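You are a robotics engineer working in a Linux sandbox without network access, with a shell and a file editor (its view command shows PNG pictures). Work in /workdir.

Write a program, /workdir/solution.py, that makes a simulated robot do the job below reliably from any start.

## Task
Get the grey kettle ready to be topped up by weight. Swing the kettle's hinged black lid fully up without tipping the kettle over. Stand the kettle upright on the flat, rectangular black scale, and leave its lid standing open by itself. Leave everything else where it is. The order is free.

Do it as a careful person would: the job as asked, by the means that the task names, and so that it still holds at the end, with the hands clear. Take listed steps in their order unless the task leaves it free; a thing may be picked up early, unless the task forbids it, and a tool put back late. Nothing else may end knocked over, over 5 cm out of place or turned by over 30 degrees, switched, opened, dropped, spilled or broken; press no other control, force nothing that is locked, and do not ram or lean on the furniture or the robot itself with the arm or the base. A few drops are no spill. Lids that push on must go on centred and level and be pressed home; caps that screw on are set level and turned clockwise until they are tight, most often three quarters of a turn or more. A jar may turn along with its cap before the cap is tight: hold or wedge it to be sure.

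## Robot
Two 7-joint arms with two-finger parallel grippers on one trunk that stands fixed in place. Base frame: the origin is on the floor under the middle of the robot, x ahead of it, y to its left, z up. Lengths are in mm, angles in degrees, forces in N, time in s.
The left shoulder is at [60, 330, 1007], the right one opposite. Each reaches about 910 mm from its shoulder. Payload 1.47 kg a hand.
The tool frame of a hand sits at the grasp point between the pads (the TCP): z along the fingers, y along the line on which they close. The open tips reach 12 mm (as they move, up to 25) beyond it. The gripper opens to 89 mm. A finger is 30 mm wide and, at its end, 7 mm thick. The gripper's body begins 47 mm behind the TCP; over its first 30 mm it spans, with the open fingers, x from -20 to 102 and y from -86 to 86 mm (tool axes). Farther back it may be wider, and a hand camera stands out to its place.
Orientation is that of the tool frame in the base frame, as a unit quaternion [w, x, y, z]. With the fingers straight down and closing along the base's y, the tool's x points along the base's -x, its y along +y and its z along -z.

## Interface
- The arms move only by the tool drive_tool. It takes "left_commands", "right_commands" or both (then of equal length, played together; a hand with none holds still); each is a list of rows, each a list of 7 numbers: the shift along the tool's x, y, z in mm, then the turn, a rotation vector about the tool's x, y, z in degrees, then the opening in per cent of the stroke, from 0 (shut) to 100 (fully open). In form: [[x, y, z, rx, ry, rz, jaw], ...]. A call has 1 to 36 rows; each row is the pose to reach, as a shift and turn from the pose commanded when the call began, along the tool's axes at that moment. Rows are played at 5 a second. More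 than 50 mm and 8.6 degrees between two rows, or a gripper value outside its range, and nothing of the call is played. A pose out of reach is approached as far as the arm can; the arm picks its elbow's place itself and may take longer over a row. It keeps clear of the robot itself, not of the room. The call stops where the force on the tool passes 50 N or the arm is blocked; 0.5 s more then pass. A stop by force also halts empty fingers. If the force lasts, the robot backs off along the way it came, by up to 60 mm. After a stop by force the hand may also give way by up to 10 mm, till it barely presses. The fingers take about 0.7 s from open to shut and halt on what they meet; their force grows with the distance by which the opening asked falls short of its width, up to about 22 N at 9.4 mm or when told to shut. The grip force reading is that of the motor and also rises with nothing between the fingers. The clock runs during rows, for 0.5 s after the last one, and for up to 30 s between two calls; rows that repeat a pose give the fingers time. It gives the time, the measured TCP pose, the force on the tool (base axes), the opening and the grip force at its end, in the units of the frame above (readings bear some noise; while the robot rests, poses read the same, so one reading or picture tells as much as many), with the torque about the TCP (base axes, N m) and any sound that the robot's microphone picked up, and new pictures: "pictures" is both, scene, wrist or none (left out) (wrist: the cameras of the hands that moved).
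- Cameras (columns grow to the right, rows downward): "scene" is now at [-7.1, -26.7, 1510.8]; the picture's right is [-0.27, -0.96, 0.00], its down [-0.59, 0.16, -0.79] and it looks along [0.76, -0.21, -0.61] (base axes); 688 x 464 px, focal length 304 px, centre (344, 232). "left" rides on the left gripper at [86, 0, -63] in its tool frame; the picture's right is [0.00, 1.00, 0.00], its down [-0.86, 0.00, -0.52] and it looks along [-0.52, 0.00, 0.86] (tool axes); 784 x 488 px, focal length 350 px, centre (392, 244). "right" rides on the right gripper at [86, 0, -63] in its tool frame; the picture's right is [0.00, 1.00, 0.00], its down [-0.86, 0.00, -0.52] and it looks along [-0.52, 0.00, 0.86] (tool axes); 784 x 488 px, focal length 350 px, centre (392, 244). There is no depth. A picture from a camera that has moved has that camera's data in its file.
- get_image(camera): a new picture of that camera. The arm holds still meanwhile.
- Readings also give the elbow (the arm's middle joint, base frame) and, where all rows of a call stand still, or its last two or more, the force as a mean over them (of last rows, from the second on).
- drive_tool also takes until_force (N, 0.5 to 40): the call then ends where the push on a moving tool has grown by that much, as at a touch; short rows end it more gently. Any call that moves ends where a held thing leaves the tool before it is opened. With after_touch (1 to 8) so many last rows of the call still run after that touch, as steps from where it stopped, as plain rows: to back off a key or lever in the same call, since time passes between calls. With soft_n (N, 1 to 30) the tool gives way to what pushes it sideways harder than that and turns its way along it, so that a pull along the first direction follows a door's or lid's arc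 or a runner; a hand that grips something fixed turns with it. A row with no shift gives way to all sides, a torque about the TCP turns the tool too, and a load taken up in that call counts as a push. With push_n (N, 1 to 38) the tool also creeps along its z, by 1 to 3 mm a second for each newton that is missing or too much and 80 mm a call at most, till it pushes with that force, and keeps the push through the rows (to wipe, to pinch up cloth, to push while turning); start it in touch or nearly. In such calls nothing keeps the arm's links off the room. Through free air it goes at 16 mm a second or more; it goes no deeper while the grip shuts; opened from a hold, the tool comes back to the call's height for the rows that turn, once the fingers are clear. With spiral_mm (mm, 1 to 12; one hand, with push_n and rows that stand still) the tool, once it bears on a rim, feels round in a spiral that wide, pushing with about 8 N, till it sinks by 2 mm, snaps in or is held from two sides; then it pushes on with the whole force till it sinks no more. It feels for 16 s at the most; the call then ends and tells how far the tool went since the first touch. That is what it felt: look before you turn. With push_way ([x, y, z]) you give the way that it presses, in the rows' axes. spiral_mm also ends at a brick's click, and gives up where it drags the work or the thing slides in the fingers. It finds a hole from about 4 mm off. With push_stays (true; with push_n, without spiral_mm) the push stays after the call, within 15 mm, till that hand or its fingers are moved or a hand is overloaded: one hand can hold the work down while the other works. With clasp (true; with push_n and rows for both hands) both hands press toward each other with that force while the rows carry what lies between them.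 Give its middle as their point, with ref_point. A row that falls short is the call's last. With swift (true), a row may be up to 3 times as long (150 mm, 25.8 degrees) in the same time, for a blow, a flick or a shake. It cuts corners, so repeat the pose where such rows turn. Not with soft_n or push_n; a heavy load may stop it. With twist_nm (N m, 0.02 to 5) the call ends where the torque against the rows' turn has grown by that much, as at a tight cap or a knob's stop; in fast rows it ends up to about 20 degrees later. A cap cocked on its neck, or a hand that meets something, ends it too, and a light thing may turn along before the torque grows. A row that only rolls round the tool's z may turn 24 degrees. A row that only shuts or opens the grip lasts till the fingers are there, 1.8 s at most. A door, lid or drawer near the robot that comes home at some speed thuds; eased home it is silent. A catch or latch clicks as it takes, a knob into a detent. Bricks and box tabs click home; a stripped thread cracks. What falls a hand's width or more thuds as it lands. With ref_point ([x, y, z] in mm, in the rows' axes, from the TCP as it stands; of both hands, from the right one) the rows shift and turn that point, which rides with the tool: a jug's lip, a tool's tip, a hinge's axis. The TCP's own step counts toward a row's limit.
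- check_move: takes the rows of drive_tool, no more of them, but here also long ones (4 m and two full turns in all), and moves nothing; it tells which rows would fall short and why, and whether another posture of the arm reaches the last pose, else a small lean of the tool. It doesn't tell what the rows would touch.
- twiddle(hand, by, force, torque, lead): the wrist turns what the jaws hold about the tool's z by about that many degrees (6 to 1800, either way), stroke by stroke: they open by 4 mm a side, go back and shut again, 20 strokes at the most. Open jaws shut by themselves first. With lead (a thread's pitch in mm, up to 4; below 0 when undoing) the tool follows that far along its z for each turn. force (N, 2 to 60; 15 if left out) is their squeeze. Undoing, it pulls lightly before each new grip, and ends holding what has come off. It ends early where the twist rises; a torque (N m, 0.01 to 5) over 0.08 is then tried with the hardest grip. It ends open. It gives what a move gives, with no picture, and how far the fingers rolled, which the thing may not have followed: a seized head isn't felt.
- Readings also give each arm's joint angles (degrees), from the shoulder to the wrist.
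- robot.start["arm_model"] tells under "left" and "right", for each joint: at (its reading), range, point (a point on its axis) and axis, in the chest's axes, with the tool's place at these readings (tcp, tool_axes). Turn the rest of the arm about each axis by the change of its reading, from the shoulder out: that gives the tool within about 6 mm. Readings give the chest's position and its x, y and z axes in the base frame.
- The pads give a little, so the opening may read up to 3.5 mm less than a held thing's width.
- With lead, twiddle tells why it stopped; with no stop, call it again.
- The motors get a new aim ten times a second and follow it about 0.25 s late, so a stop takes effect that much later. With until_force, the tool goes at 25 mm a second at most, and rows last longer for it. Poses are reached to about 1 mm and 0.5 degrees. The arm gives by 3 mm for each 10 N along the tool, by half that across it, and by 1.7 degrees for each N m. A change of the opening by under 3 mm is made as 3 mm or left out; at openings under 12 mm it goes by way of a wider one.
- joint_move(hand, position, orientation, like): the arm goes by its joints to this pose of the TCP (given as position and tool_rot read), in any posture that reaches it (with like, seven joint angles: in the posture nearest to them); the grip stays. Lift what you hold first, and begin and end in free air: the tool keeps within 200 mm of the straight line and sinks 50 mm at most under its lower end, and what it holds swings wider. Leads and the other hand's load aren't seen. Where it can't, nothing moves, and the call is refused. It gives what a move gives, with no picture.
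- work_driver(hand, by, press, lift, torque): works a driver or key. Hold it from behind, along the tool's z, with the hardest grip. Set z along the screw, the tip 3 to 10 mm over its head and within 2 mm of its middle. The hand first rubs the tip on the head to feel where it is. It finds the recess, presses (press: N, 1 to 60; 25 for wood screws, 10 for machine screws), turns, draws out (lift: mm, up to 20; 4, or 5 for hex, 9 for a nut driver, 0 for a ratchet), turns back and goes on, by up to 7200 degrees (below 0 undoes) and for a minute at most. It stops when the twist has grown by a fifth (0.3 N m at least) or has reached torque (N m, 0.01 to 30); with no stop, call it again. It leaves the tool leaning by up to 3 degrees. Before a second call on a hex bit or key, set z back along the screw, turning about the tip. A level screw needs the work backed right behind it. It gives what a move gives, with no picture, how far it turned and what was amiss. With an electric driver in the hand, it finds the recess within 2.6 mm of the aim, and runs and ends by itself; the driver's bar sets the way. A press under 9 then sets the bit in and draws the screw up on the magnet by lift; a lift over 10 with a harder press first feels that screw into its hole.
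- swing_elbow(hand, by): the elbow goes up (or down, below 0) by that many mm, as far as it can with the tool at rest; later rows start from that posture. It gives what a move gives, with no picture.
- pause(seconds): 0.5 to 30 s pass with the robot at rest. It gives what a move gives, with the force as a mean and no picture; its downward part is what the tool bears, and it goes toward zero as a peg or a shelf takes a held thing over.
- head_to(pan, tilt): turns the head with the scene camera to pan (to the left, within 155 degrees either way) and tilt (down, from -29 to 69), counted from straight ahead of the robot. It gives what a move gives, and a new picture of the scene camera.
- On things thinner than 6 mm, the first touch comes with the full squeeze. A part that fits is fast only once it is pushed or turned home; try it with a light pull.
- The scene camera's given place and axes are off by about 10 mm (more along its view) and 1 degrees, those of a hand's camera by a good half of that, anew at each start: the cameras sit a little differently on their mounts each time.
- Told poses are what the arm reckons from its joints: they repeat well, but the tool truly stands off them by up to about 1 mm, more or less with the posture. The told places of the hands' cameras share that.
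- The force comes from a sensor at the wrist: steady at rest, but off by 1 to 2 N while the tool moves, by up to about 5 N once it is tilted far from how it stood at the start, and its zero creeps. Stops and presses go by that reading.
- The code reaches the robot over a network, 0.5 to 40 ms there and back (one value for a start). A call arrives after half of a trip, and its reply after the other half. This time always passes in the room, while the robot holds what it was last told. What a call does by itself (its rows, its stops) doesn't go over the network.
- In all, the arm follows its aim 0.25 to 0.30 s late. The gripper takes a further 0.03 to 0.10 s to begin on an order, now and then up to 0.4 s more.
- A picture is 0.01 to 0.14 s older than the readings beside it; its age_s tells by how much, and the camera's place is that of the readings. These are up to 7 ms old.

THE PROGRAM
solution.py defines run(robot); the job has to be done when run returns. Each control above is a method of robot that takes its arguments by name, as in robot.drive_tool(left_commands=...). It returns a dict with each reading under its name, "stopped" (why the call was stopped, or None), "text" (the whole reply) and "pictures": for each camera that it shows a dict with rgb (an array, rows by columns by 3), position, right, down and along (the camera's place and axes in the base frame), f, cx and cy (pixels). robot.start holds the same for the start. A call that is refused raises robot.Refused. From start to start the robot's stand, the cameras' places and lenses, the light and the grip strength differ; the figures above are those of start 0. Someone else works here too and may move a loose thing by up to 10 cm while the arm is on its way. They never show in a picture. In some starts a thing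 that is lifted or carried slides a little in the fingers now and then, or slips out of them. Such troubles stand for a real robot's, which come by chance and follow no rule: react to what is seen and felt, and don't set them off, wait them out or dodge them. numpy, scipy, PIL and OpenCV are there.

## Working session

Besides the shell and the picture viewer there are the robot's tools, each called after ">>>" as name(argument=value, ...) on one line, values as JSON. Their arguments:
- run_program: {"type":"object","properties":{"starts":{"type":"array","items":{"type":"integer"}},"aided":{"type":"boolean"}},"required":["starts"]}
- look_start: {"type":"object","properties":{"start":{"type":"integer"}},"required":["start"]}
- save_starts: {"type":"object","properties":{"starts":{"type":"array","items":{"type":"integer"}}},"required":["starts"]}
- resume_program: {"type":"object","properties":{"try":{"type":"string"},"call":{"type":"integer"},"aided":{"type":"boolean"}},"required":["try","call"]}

Start 0 reads:
time_s: 0.0
left_position: [374.1, 117.2, 1201.4]
left_tool_rot: [0.001, 0.001, 1.0, 0.0]
left_wrist_force: [0.0, 0.0, 0.0]
left_wrist_torque: [0.0, 0.0, 0.0]
left_width: 88.8
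left_grasp_force: 0.0
left_joint angles: [52.9, -14.0, -14.8, 92.0, -3.7, 101.5, -142.3]
left_elbow: [57.8, 354.9, 1304.1]
right_position: [337.8, -197.1, 1229.2]
right_tool_rot: [-0.001, 0.0, 1.0, -0.001]
right_wrist_force: [0.0, 0.0, 0.0]
right_wrist_torque: [0.0, 0.0, 0.0]
right_width: 88.8
right_grasp_force: 0.1
right_joint angles: [69.1, -28.1, -26.2, 95.1, -12.8, 110.2, -138.8]
right_elbow: [46.8, -428.1, 1288.1]
chest position: [0.1, 0.1, 1006.9]
chest axes: [[1.0, -0.0003, 0.0], [0.0003, 1.0, 0.0], [0.0, 0.0, 1.0]]
head pan, tilt: [-15.7, 37.5]
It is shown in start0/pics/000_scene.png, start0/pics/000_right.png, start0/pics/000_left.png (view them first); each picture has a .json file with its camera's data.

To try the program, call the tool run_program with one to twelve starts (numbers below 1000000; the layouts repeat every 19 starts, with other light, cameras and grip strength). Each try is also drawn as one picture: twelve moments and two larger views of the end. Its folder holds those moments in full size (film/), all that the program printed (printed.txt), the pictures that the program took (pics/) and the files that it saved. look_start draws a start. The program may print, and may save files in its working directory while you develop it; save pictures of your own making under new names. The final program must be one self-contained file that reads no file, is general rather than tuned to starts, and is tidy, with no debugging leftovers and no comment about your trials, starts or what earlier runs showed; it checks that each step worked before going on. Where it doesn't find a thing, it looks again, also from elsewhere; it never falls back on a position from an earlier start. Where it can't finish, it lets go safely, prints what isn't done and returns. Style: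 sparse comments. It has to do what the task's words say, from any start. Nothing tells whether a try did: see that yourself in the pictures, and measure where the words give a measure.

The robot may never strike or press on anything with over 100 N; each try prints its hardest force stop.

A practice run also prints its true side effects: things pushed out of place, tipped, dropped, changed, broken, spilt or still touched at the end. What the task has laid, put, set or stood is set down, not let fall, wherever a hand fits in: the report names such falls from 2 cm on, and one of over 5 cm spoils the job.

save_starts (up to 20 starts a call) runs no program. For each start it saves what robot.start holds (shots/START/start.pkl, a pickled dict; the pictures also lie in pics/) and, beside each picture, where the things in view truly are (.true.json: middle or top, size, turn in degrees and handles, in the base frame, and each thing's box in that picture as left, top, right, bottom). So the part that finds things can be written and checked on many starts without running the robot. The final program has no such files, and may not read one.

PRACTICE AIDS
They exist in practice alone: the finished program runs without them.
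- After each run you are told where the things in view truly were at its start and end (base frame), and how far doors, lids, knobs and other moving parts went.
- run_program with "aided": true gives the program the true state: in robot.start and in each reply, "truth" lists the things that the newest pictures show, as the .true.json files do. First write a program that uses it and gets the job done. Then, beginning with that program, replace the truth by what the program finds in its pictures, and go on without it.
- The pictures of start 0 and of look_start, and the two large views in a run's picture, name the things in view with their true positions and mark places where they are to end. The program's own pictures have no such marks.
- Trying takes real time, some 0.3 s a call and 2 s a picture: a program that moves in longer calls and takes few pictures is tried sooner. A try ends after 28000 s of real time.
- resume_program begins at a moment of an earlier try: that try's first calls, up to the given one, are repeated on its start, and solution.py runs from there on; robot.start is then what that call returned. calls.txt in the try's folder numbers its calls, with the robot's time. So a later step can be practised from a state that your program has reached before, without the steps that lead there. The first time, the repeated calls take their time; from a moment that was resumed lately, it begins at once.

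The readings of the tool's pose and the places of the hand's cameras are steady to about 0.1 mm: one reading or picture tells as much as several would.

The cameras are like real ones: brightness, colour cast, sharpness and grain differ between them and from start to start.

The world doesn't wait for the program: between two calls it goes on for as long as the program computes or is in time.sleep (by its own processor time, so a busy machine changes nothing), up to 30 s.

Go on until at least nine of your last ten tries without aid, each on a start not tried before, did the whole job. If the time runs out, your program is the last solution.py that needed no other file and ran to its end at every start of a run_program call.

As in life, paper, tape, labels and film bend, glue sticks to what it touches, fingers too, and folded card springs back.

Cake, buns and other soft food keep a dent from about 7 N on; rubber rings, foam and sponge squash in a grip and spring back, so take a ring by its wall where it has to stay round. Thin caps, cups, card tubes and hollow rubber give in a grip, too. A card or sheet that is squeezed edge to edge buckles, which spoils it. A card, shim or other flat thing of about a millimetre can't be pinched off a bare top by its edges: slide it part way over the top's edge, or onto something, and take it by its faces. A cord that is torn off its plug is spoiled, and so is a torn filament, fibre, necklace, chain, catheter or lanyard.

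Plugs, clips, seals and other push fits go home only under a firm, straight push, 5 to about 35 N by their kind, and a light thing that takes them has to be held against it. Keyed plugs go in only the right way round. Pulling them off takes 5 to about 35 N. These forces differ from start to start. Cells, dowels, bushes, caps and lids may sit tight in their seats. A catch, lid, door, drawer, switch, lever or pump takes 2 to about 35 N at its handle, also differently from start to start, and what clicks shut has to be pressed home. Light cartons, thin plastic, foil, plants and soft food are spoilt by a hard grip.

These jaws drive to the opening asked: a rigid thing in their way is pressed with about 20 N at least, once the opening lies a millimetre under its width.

```bash
cd /workdir; ls -laR . | head -60; cat start0/pics/*.json; nproc; free -g; python3 -V
```

```text
.:
total 16
drwxr-xr-x  4 agent agent 4096 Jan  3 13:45 .
drwxr-xr-x 22 root  root  4096 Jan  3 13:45 ..
drwxr-xr-x  2 agent agent 4096 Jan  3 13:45 pics
drwxr-xr-x  3 agent agent 4096 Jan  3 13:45 start0

./pics:
total 8
drwxr-xr-x 2 agent agent 4096 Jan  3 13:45 .
drwxr-xr-x 4 agent agent 4096 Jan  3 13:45 ..

./start0:
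total 12
drwxr-xr-x 3 agent agent 4096 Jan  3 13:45 .
drwxr-xr-x 4 agent agent 4096 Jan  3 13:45 ..
drwxr-xr-x 2 agent agent 4096 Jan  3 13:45 pics

./start0/pics:
total 1348
drwxr-xr-x 2 agent agent   4096 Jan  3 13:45 .
drwxr-xr-x 3 agent agent   4096 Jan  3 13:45 ..
-rw-r--r-- 1 agent agent    191 Jan  1  1970 000_left.json
-rw-r--r-- 1 agent agent 537626 Jan  1  1970 000_left.png
-rw-r--r-- 1 agent agent    193 Jan  1  1970 000_right.json
-rw-r--r-- 1 agent agent 390298 Jan  1  1970 000_right.png
-rw-r--r-- 1 agent agent    195 Jan  1  1970 000_scene.json
-rw-r--r-- 1 agent agent 421950 Jan  1  1970 000_scene.png
{"position": [288.1, 118.0, 1263.6], "right": [0.0013, 1.0, 0.0011], "down": [0.8554, -0.0016, 0.518], "along": [0.518, 0.0002, -0.8554], "f": 350.5, "cx": 392.0, "cy": 244.0, "age_s": 0.044}{"position": [252.0, -195.9, 1292.2], "right": [0.0006, 1.0, -0.0009], "down": [0.857, -0.0001, 0.5154], "along": [0.5154, -0.001, -0.857], "f": 350.5, "cx": 392.0, "cy": 244.0, "age_s": 0.043}{"position": [-7.1, -26.7, 1510.8], "right": [-0.2703, -0.9628, 0.0], "down": [-0.5863, 0.1646, -0.7932], "along": [0.7637, -0.2144, -0.609], "f": 303.5, "cx": 344.0, "cy": 232.0, "age_s": 0.017}2
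               total        used        free      shared  buff/cache   available
Mem:               3           0           3           0           0           3
Swap:              0           0           0
Python 3.13.15
```

View /workdir/start0/pics/000_scene.png

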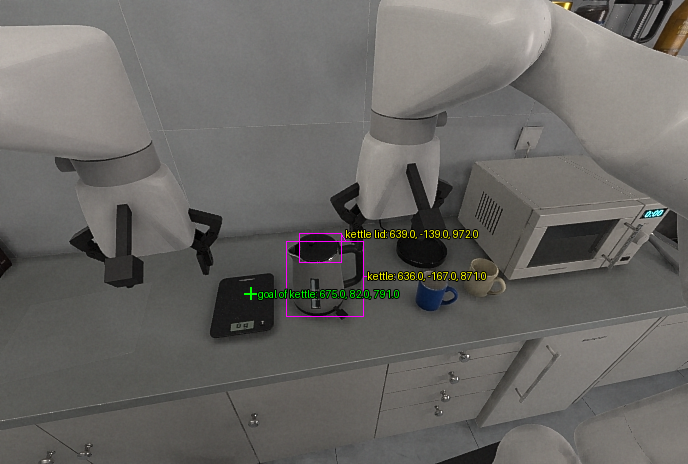

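View /workdir/start0/pics/000_right.png

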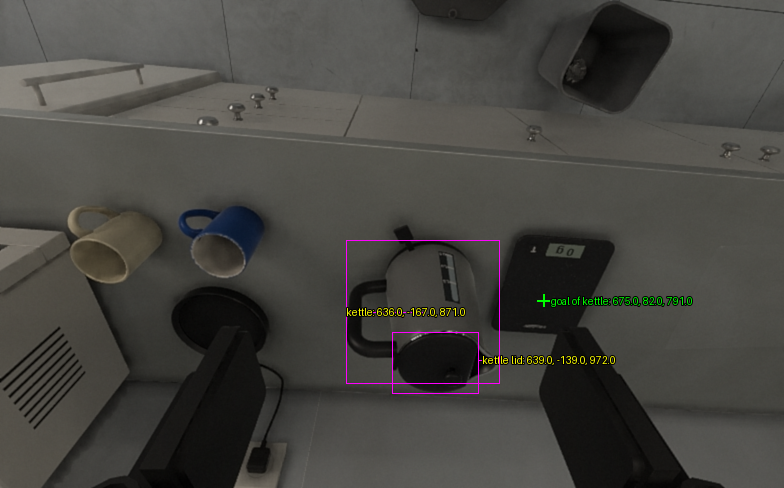

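View /workdir/start0/pics/000_left.png

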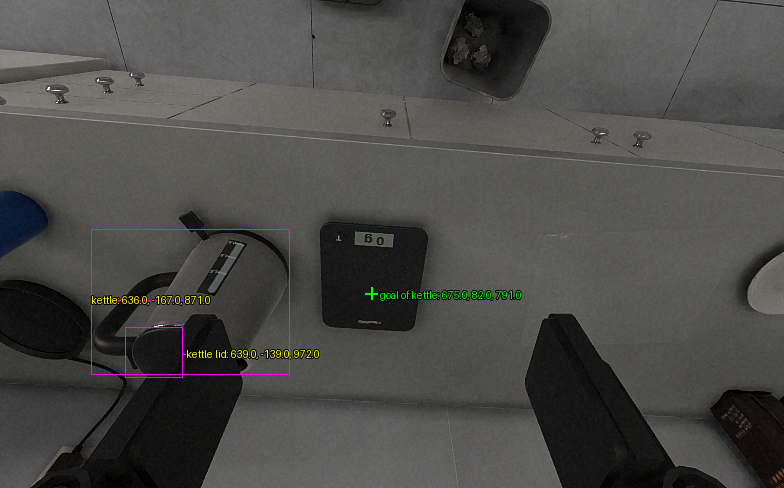

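>>> save_starts(starts=[0,1,2,3,4,5,6,7,8,9,10,11,12,13,14,15,16,17,18])

```text
shots/0: start.pkl, pics/000_scene.true.json, pics/000_right.true.json, pics/000_left.true.json
shots/1: start.pkl, pics/000_scene.true.json, pics/000_right.true.json, pics/000_left.true.json
shots/2: start.pkl, pics/000_scene.true.json, pics/000_right.true.json, pics/000_left.true.json
shots/3: start.pkl, pics/000_scene.true.json, pics/000_right.true.json, pics/000_left.true.json
shots/4: start.pkl, pics/000_scene.true.json, pics/000_right.true.json, pics/000_left.true.json
shots/5: start.pkl, pics/000_scene.true.json, pics/000_right.true.json, pics/000_left.true.json
shots/6: start.pkl, pics/000_scene.true.json, pics/000_right.true.json, pics/000_left.true.json
shots/7: start.pkl, pics/000_scene.true.json, pics/000_right.true.json, pics/000_left.true.json
shots/8: start.pkl, pics/000_scene.true.json, pics/000_right.true.json, pics/000_left.true.json
shots/9: start.pkl, pics/000_scene.true.json, pics/000_right.true.json, pics/000_left.true.json
shots/10: start.pkl, pics/000_scene.true.json, pics/000_right.true.json, pics/000_left.true.json
shots/11: start.pkl, pics/000_scene.true.json, pics/000_right.true.json, pics/000_left.true.json
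shots/12: start.pkl, pics/000_scene.true.json, pics/000_right.true.json, pics/000_left.true.json
shots/13: start.pkl, pics/000_scene.true.json, pics/000_right.true.json, pics/000_left.true.json
shots/14: start.pkl, pics/000_scene.true.json, pics/000_right.true.json, pics/000_left.true.json
shots/15: start.pkl, pics/000_scene.true.json, pics/000_right.true.json, pics/000_left.true.json
shots/16: start.pkl, pics/000_scene.true.json, pics/000_right.true.json, pics/000_left.true.json
shots/17: start.pkl, pics/000_scene.true.json, pics/000_right.true.json, pics/000_left.true.json
shots/18: start.pkl, pics/000_scene.true.json, pics/000_right.true.json, pics/000_left.true.json
```

```bash
cd /workdir; ls shots/0 shots/0/pics; cat shots/0/pics/*.true.json; python3 -c "
import pickle
s=pickle.load(open('shots/0/start.pkl','rb'))
for k,v in s.items():
    if k=='pictures':
        for c,p in v.items(): print(c,{a:(b if a!='rgb' else b.shape) for a,b in p.items()})
    else: print(k,':',v)
"; pip list 2>/dev/null
```

```text
shots/0:
pics
start.pkl

shots/0/pics:
000_left.json
000_left.png
000_left.true.json
000_right.json
000_right.png
000_right.true.json
000_scene.json
000_scene.png
000_scene.true.json
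{"time_s": 0.0, "things": [{"name": "kettle lid", "centre": [639.0, -139.0, 972.0], "handles": [[640.0, -123.0, 995.0]], "moves": "turns", "axis": [1.0, -0.09, 0.0], "pivot": [634.0, -197.0, 972.0], "now": -0.0, "shut_open": [0.0, 82.0], "box": [125, 327, 182, 377]}, {"name": "kettle", "centre": [636.0, -167.0, 871.0], "size": [219.0, 156.0, 196.0], "yaw": -95.0, "tilt": 0, "foot_top_z": [773.0, 969.0], "handles": [[628.0, -260.0, 886.0]], "box": [91, 229, 289, 374]}, {"name": "kitchen scale pan", "top": [675.0, 82.0, 791.0], "size": [146.0, 140.0], "yaw": -95.0}]}{"time_s": 0.0, "things": [{"name": "kettle lid", "centre": [639.0, -139.0, 972.0], "handles": [[640.0, -123.0, 995.0]], "moves": "turns", "axis": [1.0, -0.09, 0.0], "pivot": [634.0, -197.0, 972.0], "now": -0.0, "shut_open": [0.0, 82.0], "box": [392, 332, 478, 393]}, {"name": "kettle", "centre": [636.0, -167.0, 871.0], "size": [219.0, 156.0, 196.0], "yaw": -95.0, "tilt": 0, "foot_top_z": [773.0, 969.0], "handles": [[628.0, -260.0, 886.0]], "box": [346, 240, 499, 383]}, {"name": "kitchen scale pan", "top": [675.0, 82.0, 791.0], "size": [146.0, 140.0], "yaw": -95.0}]}{"time_s": 0.0, "things": [{"name": "kettle lid", "centre": [639.0, -139.0, 972.0], "handles": [[640.0, -123.0, 995.0]], "moves": "turns", "axis": [1.0, -0.09, 0.0], "pivot": [634.0, -197.0, 972.0], "now": -0.0, "shut_open": [0.0, 82.0], "box": [299, 233, 341, 262]}, {"name": "kettle", "centre": [636.0, -167.0, 871.0], "size": [219.0, 156.0, 196.0], "yaw": -95.0, "tilt": 0, "foot_top_z": [773.0, 969.0], "handles": [[628.0, -260.0, 886.0]], "box": [286, 241, 363, 316]}, {"name": "kitchen scale pan", "top": [675.0, 82.0, 791.0], "size": [146.0, 140.0], "yaw": -95.0}]}stopped : None
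text : time_s: 0.0
left_position: [374.1, 117.2, 1201.4]
left_tool_rot: [0.001, 0.001, 1.0, 0.0]
left_wrist_force: [0.0, 0.0, 0.0]
left_wrist_torque: [0.0, 0.0, 0.0]
left_width: 88.8
left_grasp_force: 0.0
left_joint angles: [52.9, -14.0, -14.8, 92.0, -3.7, 101.5, -142.3]
left_elbow: [57.8, 354.9, 1304.1]
right_position: [337.8, -197.1, 1229.2]
right_tool_rot: [-0.001, 0.0, 1.0, -0.001]
right_wrist_force: [0.0, 0.0, 0.0]
right_wrist_torque: [0.0, 0.0, 0.0]
right_width: 88.8
right_grasp_force: 0.1
right_joint angles: [69.1, -28.1, -26.2, 95.1, -12.8, 110.2, -138.8]
right_elbow: [46.8, -428.1, 1288.1]
chest position: [0.1, 0.1, 1006.9]
chest axes: [[1.0, -0.0003, 0.0], [0.0003, 1.0, 0.0], [0.0, 0.0, 1.0]]
head pan, tilt: [-15.7, 37.5]
time_s : 0.0
left_position : [374.1, 117.2, 1201.4]
left_tool_rot : [0.001, 0.001, 1.0, 0.0]
left_wrist_force : [0.0, 0.0, 0.0]
left_wrist_torque : [0.0, 0.0, 0.0]
left_width : 88.8
left_grasp_force : 0.0
left_joint angles : [52.9, -14.0, -14.8, 92.0, -3.7, 101.5, -142.3]
left_elbow : [57.8, 354.9, 1304.1]
right_position : [337.8, -197.1, 1229.2]
right_tool_rot : [-0.001, 0.0, 1.0, -0.001]
right_wrist_force : [0.0, 0.0, 0.0]
right_wrist_torque : [0.0, 0.0, 0.0]
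right_width : 88.8
right_grasp_force : 0.1
right_joint angles : [69.1, -28.1, -26.2, 95.1, -12.8, 110.2, -138.8]
right_elbow : [46.8, -428.1, 1288.1]
chest position : [0.1, 0.1, 1006.9]
chest axes : [[1.0, -0.0003, 0.0], [0.0003, 1.0, 0.0], [0.0, 0.0, 1.0]]
head pan, tilt : [-15.7, 37.5]
scene {'position': array([  -7.1,  -26.7, 1510.8]), 'right': array([-0.2703, -0.9628,  0.    ]), 'down': array([-0.5863,  0.1646, -0.7932]), 'along': array([ 0.7637, -0.2144, -0.609 ]), 'f': 303.5, 'cx': 344.0, 'cy': 232.0, 'age_s': 0.017, 'rgb': (464, 688, 3)}
right {'position': array([ 252. , -195.9, 1292.2]), 'right': array([ 6.e-04,  1.e+00, -9.e-04]), 'down': array([ 8.570e-01, -1.000e-04,  5.154e-01]), 'along': array([ 0.5154, -0.001 , -0.857 ]), 'f': 350.5, 'cx': 392.0, 'cy': 244.0, 'age_s': 0.043, 'rgb': (488, 784, 3)}
left {'position': array([ 288.1,  118. , 1263.6]), 'right': array([0.0013, 1.    , 0.0011]), 'down': array([ 0.8554, -0.0016,  0.518 ]), 'along': array([ 5.180e-01,  2.000e-04, -8.554e-01]), 'f': 350.5, 'cx': 392.0, 'cy': 244.0, 'age_s': 0.044, 'rgb': (488, 784, 3)}
arm_model : {'left': {'at': [52.85, -14.04, -14.83, 91.97, -3.7, 101.54, -142.33], 'range': [[-175.0, 175.0], [-116.0, 118.0], [-175.0, 175.0], [-3.0, 181.0], [-175.0, 175.0], [-95.0, 178.0], [-175.0, 175.0]], 'point': [[60.0, 330.0, 0.0], [60.0, 330.0, 0.0], [17.1, 386.6, 284.3], [57.5, 355.5, 296.6], [313.6, 163.7, 441.2], [313.6, 163.7, 441.2], [373.9, 117.2, 344.2]], 'axis': [[0.0, 0.0, -1.0], [0.7971, 0.6039, 0.0], [0.1465, -0.1933, -0.9701], [0.6206, 0.7817, -0.0621], [-0.7749, 0.5993, -0.201], [0.6116, 0.7912, 0.0012], [-0.0015, -0.0003, 1.0]], 'slides': [False, False, False, False, False, False, False], 'tcp': [374.1, 117.2, 194.4], 'tool_axes': [[-1.0, 0.0007, -0.0015], [0.0007, 1.0, 0.0003], [0.0015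, 0.0003, -1.0]]}, 'right': {'at': [69.1, -28.11, -26.17, 95.08, -12.8, 110.2, -138.8], 'range': [[-175.0, 175.0], [-116.0, 118.0], [-175.0, 175.0], [-3.0, 181.0], [-175.0, 175.0], [-95.0, 178.0], [-175.0, 175.0]], 'point': [[60.0, -330.0, 0.0], [60.0, -330.0, 0.0], [10.7, -459.0, 258.4], [47.2, -428.4, 280.6], [281.0, -246.4, 469.1], [281.0, -246.4, 469.1], [338.0, -196.5, 372.0]], 'axis': [[0.0, 0.0, 1.0], [-0.9342, 0.3568, 0.0], [-0.1681, -0.4401, 0.8821], [-0.6997, 0.6836, 0.2078], [0.7066, 0.6189, 0.3431], [-0.6588, 0.7523, -0.0004], [-0.0015, -0.0019, -1.0]], 'slides': [False, False, False, False, False, False, False], 'tcp': [337.8, -196.8, 222.2], 'tool_axes': [[-1.0, -0.0002, 0.0015], [-0.0002, 1.0, -0.0019], [-0.0015, -0.0019, -1.0]]}}
```

```bash
cd /workdir; cat > tab.py <<'E'
import json,pickle,numpy as np,glob
from PIL import Image
for i in range(19):
    s=pickle.load(open(f'shots/{i}/start.pkl','rb'))
    th={}
    for f in glob.glob(f'shots/{i}/pics/*.true.json'):
        for t in json.load(open(f))['things']: th[t['name']]=t
    print(i,s['left_position'],s['right_position'],s['head pan, tilt'],s['chest position'])
    for k,t in th.items():
        print('   ',{a:b for a,b in t.items() if a not in('box','moves')})
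for g in range(0,19,6):
    W=Image.new('RGB',(688*3,464*2))
    for j,i in enumerate(range(g,min(g+6,19))):
        W.paste(Image.open(f'shots/{i}/pics/000_scene.png'),(688*(j%3),464*(j//3)))
    W.save(f'pics/m{g}.png')
E
python3 tab.py; python3 -c "import cv2,scipy,numpy;print(cv2.__version__,scipy.__version__,numpy.__version__)"; python3 -c "import torch"; python3 -c "import mujoco";python3 -c "import matplotlib"; python3 -c "import sklearn"; which gcc g++
```

```text
0 [374.1, 117.2, 1201.4] [337.8, -197.1, 1229.2] [-15.7, 37.5] [0.1, 0.1, 1006.9]
    {'name': 'kettle lid', 'centre': [639.0, -139.0, 972.0], 'handles': [[640.0, -123.0, 995.0]], 'axis': [1.0, -0.09, 0.0], 'pivot': [634.0, -197.0, 972.0], 'now': -0.0, 'shut_open': [0.0, 82.0]}
    {'name': 'kettle', 'centre': [636.0, -167.0, 871.0], 'size': [219.0, 156.0, 196.0], 'yaw': -95.0, 'tilt': 0, 'foot_top_z': [773.0, 969.0], 'handles': [[628.0, -260.0, 886.0]]}
    {'name': 'kitchen scale pan', 'top': [675.0, 82.0, 791.0], 'size': [146.0, 140.0], 'yaw': -95.0}
1 [365.0, 141.6, 1198.3] [349.0, -177.4, 1247.2] [-6.1, 48.7] [0.1, 0.1, 1007.0]
    {'name': 'kettle lid', 'centre': [576.0, -69.0, 972.0], 'handles': [[577.0, -53.0, 995.0]], 'axis': [1.0, -0.07, 0.0], 'pivot': [572.0, -127.0, 972.0], 'now': -0.0, 'shut_open': [0.0, 82.0]}
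    {'name': 'kettle', 'centre': [574.0, -97.0, 871.0], 'size': [219.0, 156.0, 196.0], 'yaw': -94.0, 'tilt': 0, 'foot_top_z': [773.0, 969.0], 'handles': [[567.0, -190.0, 886.0]]}
    {'name': 'kitchen scale pan', 'top': [609.0, 153.0, 791.0], 'size': [146.0, 140.0], 'yaw': -94.0}
    {'name': 'kitchen scale tare button', 'centre': [502.0, 105.0, 792.0], 'handles': [[502.0, 105.0, 794.0]], 'axis': [0.0, 0.0, -1.0], 'now': -0.0, 'shut_open': [0.0, 2.0]}
2 [311.5, 74.7, 1237.6] [333.4, -206.2, 1257.2] [-23.5, 55.5] [-0.1, -0.0, 1006.9]
    {'name': 'kettle lid', 'centre': [603.0, -151.0, 972.0], 'handles': [[604.0, -135.0, 995.0]], 'axis': [1.0, -0.06, 0.0], 'pivot': [599.0, -209.0, 972.0], 'now': -0.0, 'shut_open': [0.0, 82.0]}
    {'name': 'kettle', 'centre': [601.0, -179.0, 871.0], 'size': [219.0, 156.0, 196.0], 'yaw': -93.0, 'tilt': 0, 'foot_top_z': [773.0, 969.0], 'handles': [[595.0, -272.0, 886.0]]}
    {'name': 'kitchen scale pan', 'top': [634.0, 71.0, 791.0], 'size': [146.0, 140.0], 'yaw': -93.0}
3 [376.8, 104.7, 1188.9] [323.3, -220.7, 1228.6] [-13.8, 39.9] [0.0, -0.1, 1006.9]
    {'name': 'kettle lid', 'centre': [588.0, -126.0, 972.0], 'handles': [[589.0, -110.0, 995.0]], 'axis': [0.99, -0.11, 0.0], 'pivot': [582.0, -184.0, 972.0], 'now': -0.0, 'shut_open': [0.0, 82.0]}
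    {'name': 'kettle', 'centre': [585.0, -154.0, 871.0], 'size': [219.0, 156.0, 196.0], 'yaw': -96.0, 'tilt': 0, 'foot_top_z': [773.0, 969.0], 'handles': [[575.0, -247.0, 886.0]]}
    {'name': 'kitchen scale pan', 'top': [629.0, 94.0, 791.0], 'size': [146.0, 140.0], 'yaw': -96.0}
    {'name': 'kitchen scale tare button', 'centre': [520.0, 50.0, 792.0], 'handles': [[520.0, 50.0, 794.0]], 'axis': [0.0, 0.0, -1.0], 'now': -0.0, 'shut_open': [0.0, 2.0]}
4 [362.1, 150.2, 1259.6] [332.7, -205.8, 1279.5] [-14.9, 37.6] [0.0, 0.1, 1006.9]
    {'name': 'kettle lid', 'centre': [644.0, -88.0, 972.0], 'handles': [[644.0, -72.0, 995.0]], 'axis': [1.0, 0.0, 0.0], 'pivot': [644.0, -146.0, 972.0], 'now': -0.0, 'shut_open': [0.0, 82.0]}
    {'name': 'kettle', 'centre': [644.0, -116.0, 871.0], 'size': [219.0, 156.0, 196.0], 'yaw': -90.0, 'tilt': 0, 'foot_top_z': [773.0, 969.0], 'handles': [[644.0, -210.0, 886.0]]}
    {'name': 'kitchen scale pan', 'top': [661.0, 135.0, 791.0], 'size': [146.0, 140.0], 'yaw': -90.0}
5 [380.9, 91.8, 1215.9] [285.5, -146.1, 1281.8] [-4.2, 35.3] [0.0, -0.1, 1007.1]
    {'name': 'kettle lid', 'centre': [603.0, -96.0, 972.0], 'handles': [[604.0, -80.0, 995.0]], 'axis': [1.0, -0.1, 0.0], 'pivot': [597.0, -154.0, 972.0], 'now': -0.0, 'shut_open': [0.0, 82.0]}
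    {'name': 'kettle', 'centre': [600.0, -124.0, 871.0], 'size': [219.0, 156.0, 196.0], 'yaw': -96.0, 'tilt': 0, 'foot_top_z': [773.0, 969.0], 'handles': [[590.0, -217.0, 886.0]]}
    {'name': 'kitchen scale pan', 'top': [642.0, 124.0, 791.0], 'size': [146.0, 140.0], 'yaw': -96.0}
6 [301.8, 107.8, 1270.1] [339.9, -194.4, 1217.5] [12.0, 49.7] [-0.0, 0.1, 1007.2]
    {'name': 'kettle lid', 'centre': [609.0, -105.0, 972.0], 'handles': [[609.0, -89.0, 995.0]], 'axis': [1.0, 0.0, 0.0], 'pivot': [609.0, -163.0, 972.0], 'now': -0.0, 'shut_open': [0.0, 82.0]}
    {'name': 'kettle', 'centre': [609.0, -133.0, 871.0], 'size': [219.0, 156.0, 196.0], 'yaw': -90.0, 'tilt': 0, 'foot_top_z': [773.0, 969.0], 'handles': [[609.0, -227.0, 886.0]]}
    {'name': 'kitchen scale pan', 'top': [626.0, 118.0, 791.0], 'size': [146.0, 140.0], 'yaw': -90.0}
7 [366.7, 137.6, 1220.6] [357.7, -158.7, 1247.1] [5.8, 40.2] [0.1, -0.1, 1006.9]
    {'name': 'kettle lid', 'centre': [610.0, -96.0, 972.0], 'handles': [[610.0, -80.0, 995.0]], 'axis': [1.0, -0.08, 0.0], 'pivot': [605.0, -154.0, 972.0], 'now': -0.0, 'shut_open': [0.0, 82.0]}
    {'name': 'kettle', 'centre': [607.0, -124.0, 871.0], 'size': [219.0, 156.0, 196.0], 'yaw': -94.0, 'tilt': 0, 'foot_top_z': [773.0, 969.0], 'handles': [[600.0, -217.0, 886.0]]}
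    {'name': 'kitchen scale pan', 'top': [644.0, 125.0, 791.0], 'size': [146.0, 140.0], 'yaw': -94.0}
8 [307.7, 90.7, 1261.6] [363.3, -147.0, 1213.2] [-0.1, 35.7] [-0.2, 0.0, 1006.9]
    {'name': 'kettle lid', 'centre': [651.0, -71.0, 972.0], 'handles': [[650.0, -55.0, 995.0]], 'axis': [1.0, 0.03, 0.0], 'pivot': [653.0, -129.0, 972.0], 'now': -0.0, 'shut_open': [0.0, 82.0]}
    {'name': 'kettle', 'centre': [652.0, -99.0, 871.0], 'size': [219.0, 156.0, 196.0], 'yaw': -88.0, 'tilt': 0, 'foot_top_z': [773.0, 969.0], 'handles': [[655.0, -193.0, 886.0]]}
    {'name': 'kitchen scale pan', 'top': [661.0, 153.0, 791.0], 'size': [146.0, 140.0], 'yaw': -88.0}
9 [363.8, 145.7, 1192.7] [305.3, -97.0, 1269.2] [10.2, 43.9] [0.1, -0.1, 1007.0]
    {'name': 'kettle lid', 'centre': [617.0, -14.0, 972.0], 'handles': [[615.0, 2.0, 995.0]], 'axis': [1.0, 0.05, 0.0], 'pivot': [619.0, -72.0, 972.0], 'now': -0.0, 'shut_open': [0.0, 82.0]}
    {'name': 'kettle', 'centre': [618.0, -42.0, 871.0], 'size': [219.0, 156.0, 196.0], 'yaw': -87.0, 'tilt': 0, 'foot_top_z': [773.0, 969.0], 'handles': [[622.0, -135.0, 886.0]]}
    {'name': 'kitchen scale pan', 'top': [623.0, 210.0, 791.0], 'size': [146.0, 140.0], 'yaw': -87.0}
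    {'name': 'kitchen scale tare button', 'centre': [522.0, 150.0, 792.0], 'handles': [[522.0, 150.0, 794.0]], 'axis': [0.0, 0.0, -1.0], 'now': -0.0, 'shut_open': [0.0, 2.0]}
10 [298.0, 117.2, 1268.0] [349.7, -176.5, 1215.9] [-15.9, 51.4] [0.1, 0.0, 1006.9]
    {'name': 'kettle lid', 'centre': [613.0, -87.0, 972.0], 'handles': [[612.0, -71.0, 995.0]], 'axis': [1.0, 0.06, 0.0], 'pivot': [616.0, -145.0, 972.0], 'now': -0.0, 'shut_open': [0.0, 82.0]}
    {'name': 'kettle', 'centre': [614.0, -115.0, 871.0], 'size': [219.0, 156.0, 196.0], 'yaw': -87.0, 'tilt': 0, 'foot_top_z': [773.0, 969.0], 'handles': [[620.0, -209.0, 886.0]]}
    {'name': 'kitchen scale pan', 'top': [618.0, 137.0, 791.0], 'size': [146.0, 140.0], 'yaw': -87.0}
11 [383.8, 77.3, 1160.6] [322.9, -221.7, 1221.7] [11.8, 49.3] [-0.1, -0.1, 1007.1]
    {'name': 'kettle lid', 'centre': [593.0, -106.0, 972.0], 'handles': [[592.0, -89.0, 995.0]], 'axis': [1.0, -0.02, 0.0], 'pivot': [591.0, -164.0, 972.0], 'now': -0.0, 'shut_open': [0.0, 82.0]}
    {'name': 'kettle', 'centre': [591.0, -134.0, 871.0], 'size': [219.0, 156.0, 196.0], 'yaw': -91.0, 'tilt': 0, 'foot_top_z': [773.0, 969.0], 'handles': [[589.0, -227.0, 886.0]]}
    {'name': 'kitchen scale pan', 'top': [615.0, 117.0, 791.0], 'size': [146.0, 140.0], 'yaw': -91.0}
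    {'name': 'kitchen scale tare button', 'centre': [510.0, 65.0, 792.0], 'handles': [[510.0, 65.0, 794.0]], 'axis': [0.0, 0.0, -1.0], 'now': -0.0, 'shut_open': [0.0, 2.0]}
    {'name': 'kitchen scale', 'centre': [597.0, 118.0, 782.0], 'size': [170.0, 220.0, 18.0], 'yaw': -91.0, 'tilt': 0, 'foot_top_z': [773.0, 791.0]}
    {'name': 'kettle switch', 'centre': [494.0, -155.0, 795.0], 'handles': [[490.0, -158.0, 799.0]], 'axis': [0.48, -0.88, 0.0], 'pivot': [529.0, -137.0, 795.0], 'now': -0.0, 'shut_open': [0.0, 14.0]}
12 [349.2, 177.2, 1231.7] [353.9, -168.0, 1214.9] [4.6, 50.9] [-0.0, -0.0, 1007.1]
    {'name': 'kettle lid', 'centre': [651.0, -23.0, 972.0], 'handles': [[649.0, -7.0, 995.0]], 'axis': [1.0, 0.07, 0.0], 'pivot': [654.0, -81.0, 972.0], 'now': -0.0, 'shut_open': [0.0, 82.0]}
    {'name': 'kettle', 'centre': [652.0, -51.0, 871.0], 'size': [219.0, 156.0, 196.0], 'yaw': -86.0, 'tilt': 0, 'foot_top_z': [773.0, 969.0], 'handles': [[658.0, -145.0, 886.0]]}
    {'name': 'kitchen scale pan', 'top': [653.0, 201.0, 791.0], 'size': [146.0, 140.0], 'yaw': -86.0}
13 [377.3, 104.8, 1189.7] [345.9, -183.0, 1225.6] [-0.8, 43.0] [-0.2, -0.1, 1007.0]
    {'name': 'kettle lid', 'centre': [581.0, -59.0, 972.0], 'handles': [[581.0, -42.0, 995.0]], 'axis': [1.0, -0.02, 0.0], 'pivot': [579.0, -117.0, 972.0], 'now': -0.0, 'shut_open': [0.0, 82.0]}
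    {'name': 'kettle', 'centre': [580.0, -87.0, 871.0], 'size': [219.0, 156.0, 196.0], 'yaw': -91.0, 'tilt': 0, 'foot_top_z': [773.0, 969.0], 'handles': [[578.0, -180.0, 886.0]]}
    {'name': 'kitchen scale pan', 'top': [603.0, 164.0, 791.0], 'size': [146.0, 140.0], 'yaw': -91.0}
    {'name': 'kitchen scale tare button', 'centre': [498.0, 112.0, 792.0], 'handles': [[498.0, 112.0, 794.0]], 'axis': [0.0, 0.0, -1.0], 'now': -0.0, 'shut_open': [0.0, 2.0]}
14 [378.8, 99.5, 1199.5] [320.1, -224.7, 1189.6] [5.1, 42.8] [-0.1, -0.1, 1007.1]
    {'name': 'kettle lid', 'centre': [608.0, -109.0, 972.0], 'handles': [[607.0, -92.0, 995.0]], 'axis': [1.0, 0.02, 0.0], 'pivot': [608.0, -167.0, 972.0], 'now': -0.0, 'shut_open': [0.0, 82.0]}
    {'name': 'kettle', 'centre': [608.0, -137.0, 871.0], 'size': [219.0, 156.0, 196.0], 'yaw': -89.0, 'tilt': 0, 'foot_top_z': [773.0, 969.0], 'handles': [[609.0, -230.0, 886.0]]}
    {'name': 'kitchen scale pan', 'top': [621.0, 115.0, 791.0], 'size': [146.0, 140.0], 'yaw': -89.0}
    {'name': 'kitchen scale tare button', 'centre': [518.0, 58.0, 792.0], 'handles': [[518.0, 58.0, 794.0]], 'axis': [0.0, 0.0, -1.0], 'now': -0.0, 'shut_open': [0.0, 2.0]}
    {'name': 'kettle switch', 'centre': [511.0, -162.0, 795.0], 'handles': [[507.0, -165.0, 799.0]], 'axis': [0.51, -0.86, 0.0], 'pivot': [545.0, -142.0, 795.0], 'now': -0.0, 'shut_open': [0.0, 14.0]}
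15 [383.5, 80.0, 1199.9] [308.3, -241.9, 1243.7] [4.6, 52.9] [-0.0, -0.1, 1007.0]
    {'name': 'kettle lid', 'centre': [614.0, -140.0, 972.0], 'handles': [[615.0, -123.0, 995.0]], 'axis': [1.0, -0.08, 0.0], 'pivot': [609.0, -197.0, 972.0], 'now': -0.0, 'shut_open': [0.0, 82.0]}
    {'name': 'kettle', 'centre': [612.0, -167.0, 871.0], 'size': [219.0, 156.0, 196.0], 'yaw': -95.0, 'tilt': 0, 'foot_top_z': [773.0, 969.0], 'handles': [[604.0, -261.0, 886.0]]}
    {'name': 'kitchen scale pan', 'top': [650.0, 82.0, 791.0], 'size': [146.0, 140.0], 'yaw': -95.0}
    {'name': 'kitchen scale tare button', 'centre': [542.0, 35.0, 792.0], 'handles': [[542.0, 35.0, 794.0]], 'axis': [0.0, 0.0, -1.0], 'now': -0.0, 'shut_open': [0.0, 2.0]}
16 [384.5, 73.9, 1160.9] [326.8, -215.4, 1281.6] [9.8, 51.9] [-0.1, 0.3, 1007.0]
    {'name': 'kettle lid', 'centre': [582.0, -98.0, 972.0], 'handles': [[584.0, -82.0, 995.0]], 'axis': [0.99, -0.12, 0.0], 'pivot': [575.0, -156.0, 972.0], 'now': -0.0, 'shut_open': [0.0, 82.0]}
    {'name': 'kettle', 'centre': [579.0, -126.0, 871.0], 'size': [219.0, 156.0, 196.0], 'yaw': -97.0, 'tilt': 0, 'foot_top_z': [773.0, 969.0], 'handles': [[567.0, -219.0, 886.0]]}
    {'name': 'kitchen scale pan', 'top': [627.0, 121.0, 791.0], 'size': [146.0, 140.0], 'yaw': -97.0}
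    {'name': 'kitchen scale tare button', 'centre': [517.0, 79.0, 792.0], 'handles': [[517.0, 79.0, 794.0]], 'axis': [0.0, 0.0, -1.0], 'now': -0.0, 'shut_open': [0.0, 2.0]}
    {'name': 'kettle switch', 'centre': [480.0, -138.0, 795.0], 'handles': [[475.0, -140.0, 799.0]], 'axis': [0.39, -0.92, 0.0], 'pivot': [516.0, -123.0, 795.0], 'now': -0.0, 'shut_open': [0.0, 14.0]}
    {'name': 'kitchen scale', 'centre': [609.0, 124.0, 782.0], 'size': [170.0, 220.0, 18.0], 'yaw': -97.0, 'tilt': 0, 'foot_top_z': [773.0, 791.0]}
17 [313.9, 65.3, 1248.5] [280.3, -155.6, 1283.2] [-8.2, 54.2] [0.1, 0.1, 1007.0]
    {'name': 'kettle lid', 'centre': [595.0, -115.0, 972.0], 'handles': [[594.0, -99.0, 995.0]], 'axis': [1.0, -0.01, 0.0], 'pivot': [594.0, -173.0, 972.0], 'now': -0.0, 'shut_open': [0.0, 82.0]}
    {'name': 'kettle', 'centre': [594.0, -143.0, 871.0], 'size': [219.0, 156.0, 196.0], 'yaw': -91.0, 'tilt': 0, 'foot_top_z': [773.0, 969.0], 'handles': [[593.0, -237.0, 886.0]]}
    {'name': 'kitchen scale pan', 'top': [614.0, 108.0, 791.0], 'size': [146.0, 140.0], 'yaw': -91.0}
18 [310.7, 78.1, 1287.3] [270.6, -171.0, 1289.0] [-21.7, 46.4] [0.2, -0.0, 1007.1]
    {'name': 'kettle lid', 'centre': [602.0, -94.0, 972.0], 'handles': [[602.0, -77.0, 995.0]], 'axis': [1.0, -0.05, 0.0], 'pivot': [598.0, -152.0, 972.0], 'now': -0.0, 'shut_open': [0.0, 82.0]}
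    {'name': 'kettle', 'centre': [600.0, -122.0, 871.0], 'size': [219.0, 156.0, 196.0], 'yaw': -93.0, 'tilt': 0, 'foot_top_z': [773.0, 969.0], 'handles': [[595.0, -215.0, 886.0]]}
    {'name': 'kitchen scale pan', 'top': [632.0, 129.0, 791.0], 'size': [146.0, 140.0], 'yaw': -93.0}
4.12.0 1.16.1 2.3.5Traceback (most recent call last):
  File "<string>", line 1, in <module>
    import torch
ModuleNotFoundError: No module named 'torch'
Traceback (most recent call last):
  File "<string>", line 1, in <module>
    import matplotlib
ModuleNotFoundError: No module named 'matplotlib'
Traceback (most recent call last):
  File "<string>", line 1, in <module>
    import sklearn
ModuleNotFoundError: No module named 'sklearn'
which: no gcc in (/usr/local/sbin:/usr/local/bin:/usr/sbin:/usr/bin:/sbin:/bin)
which: no g++ in (/usr/local/sbin:/usr/local/bin:/usr/sbin:/usr/bin:/sbin:/bin)
```

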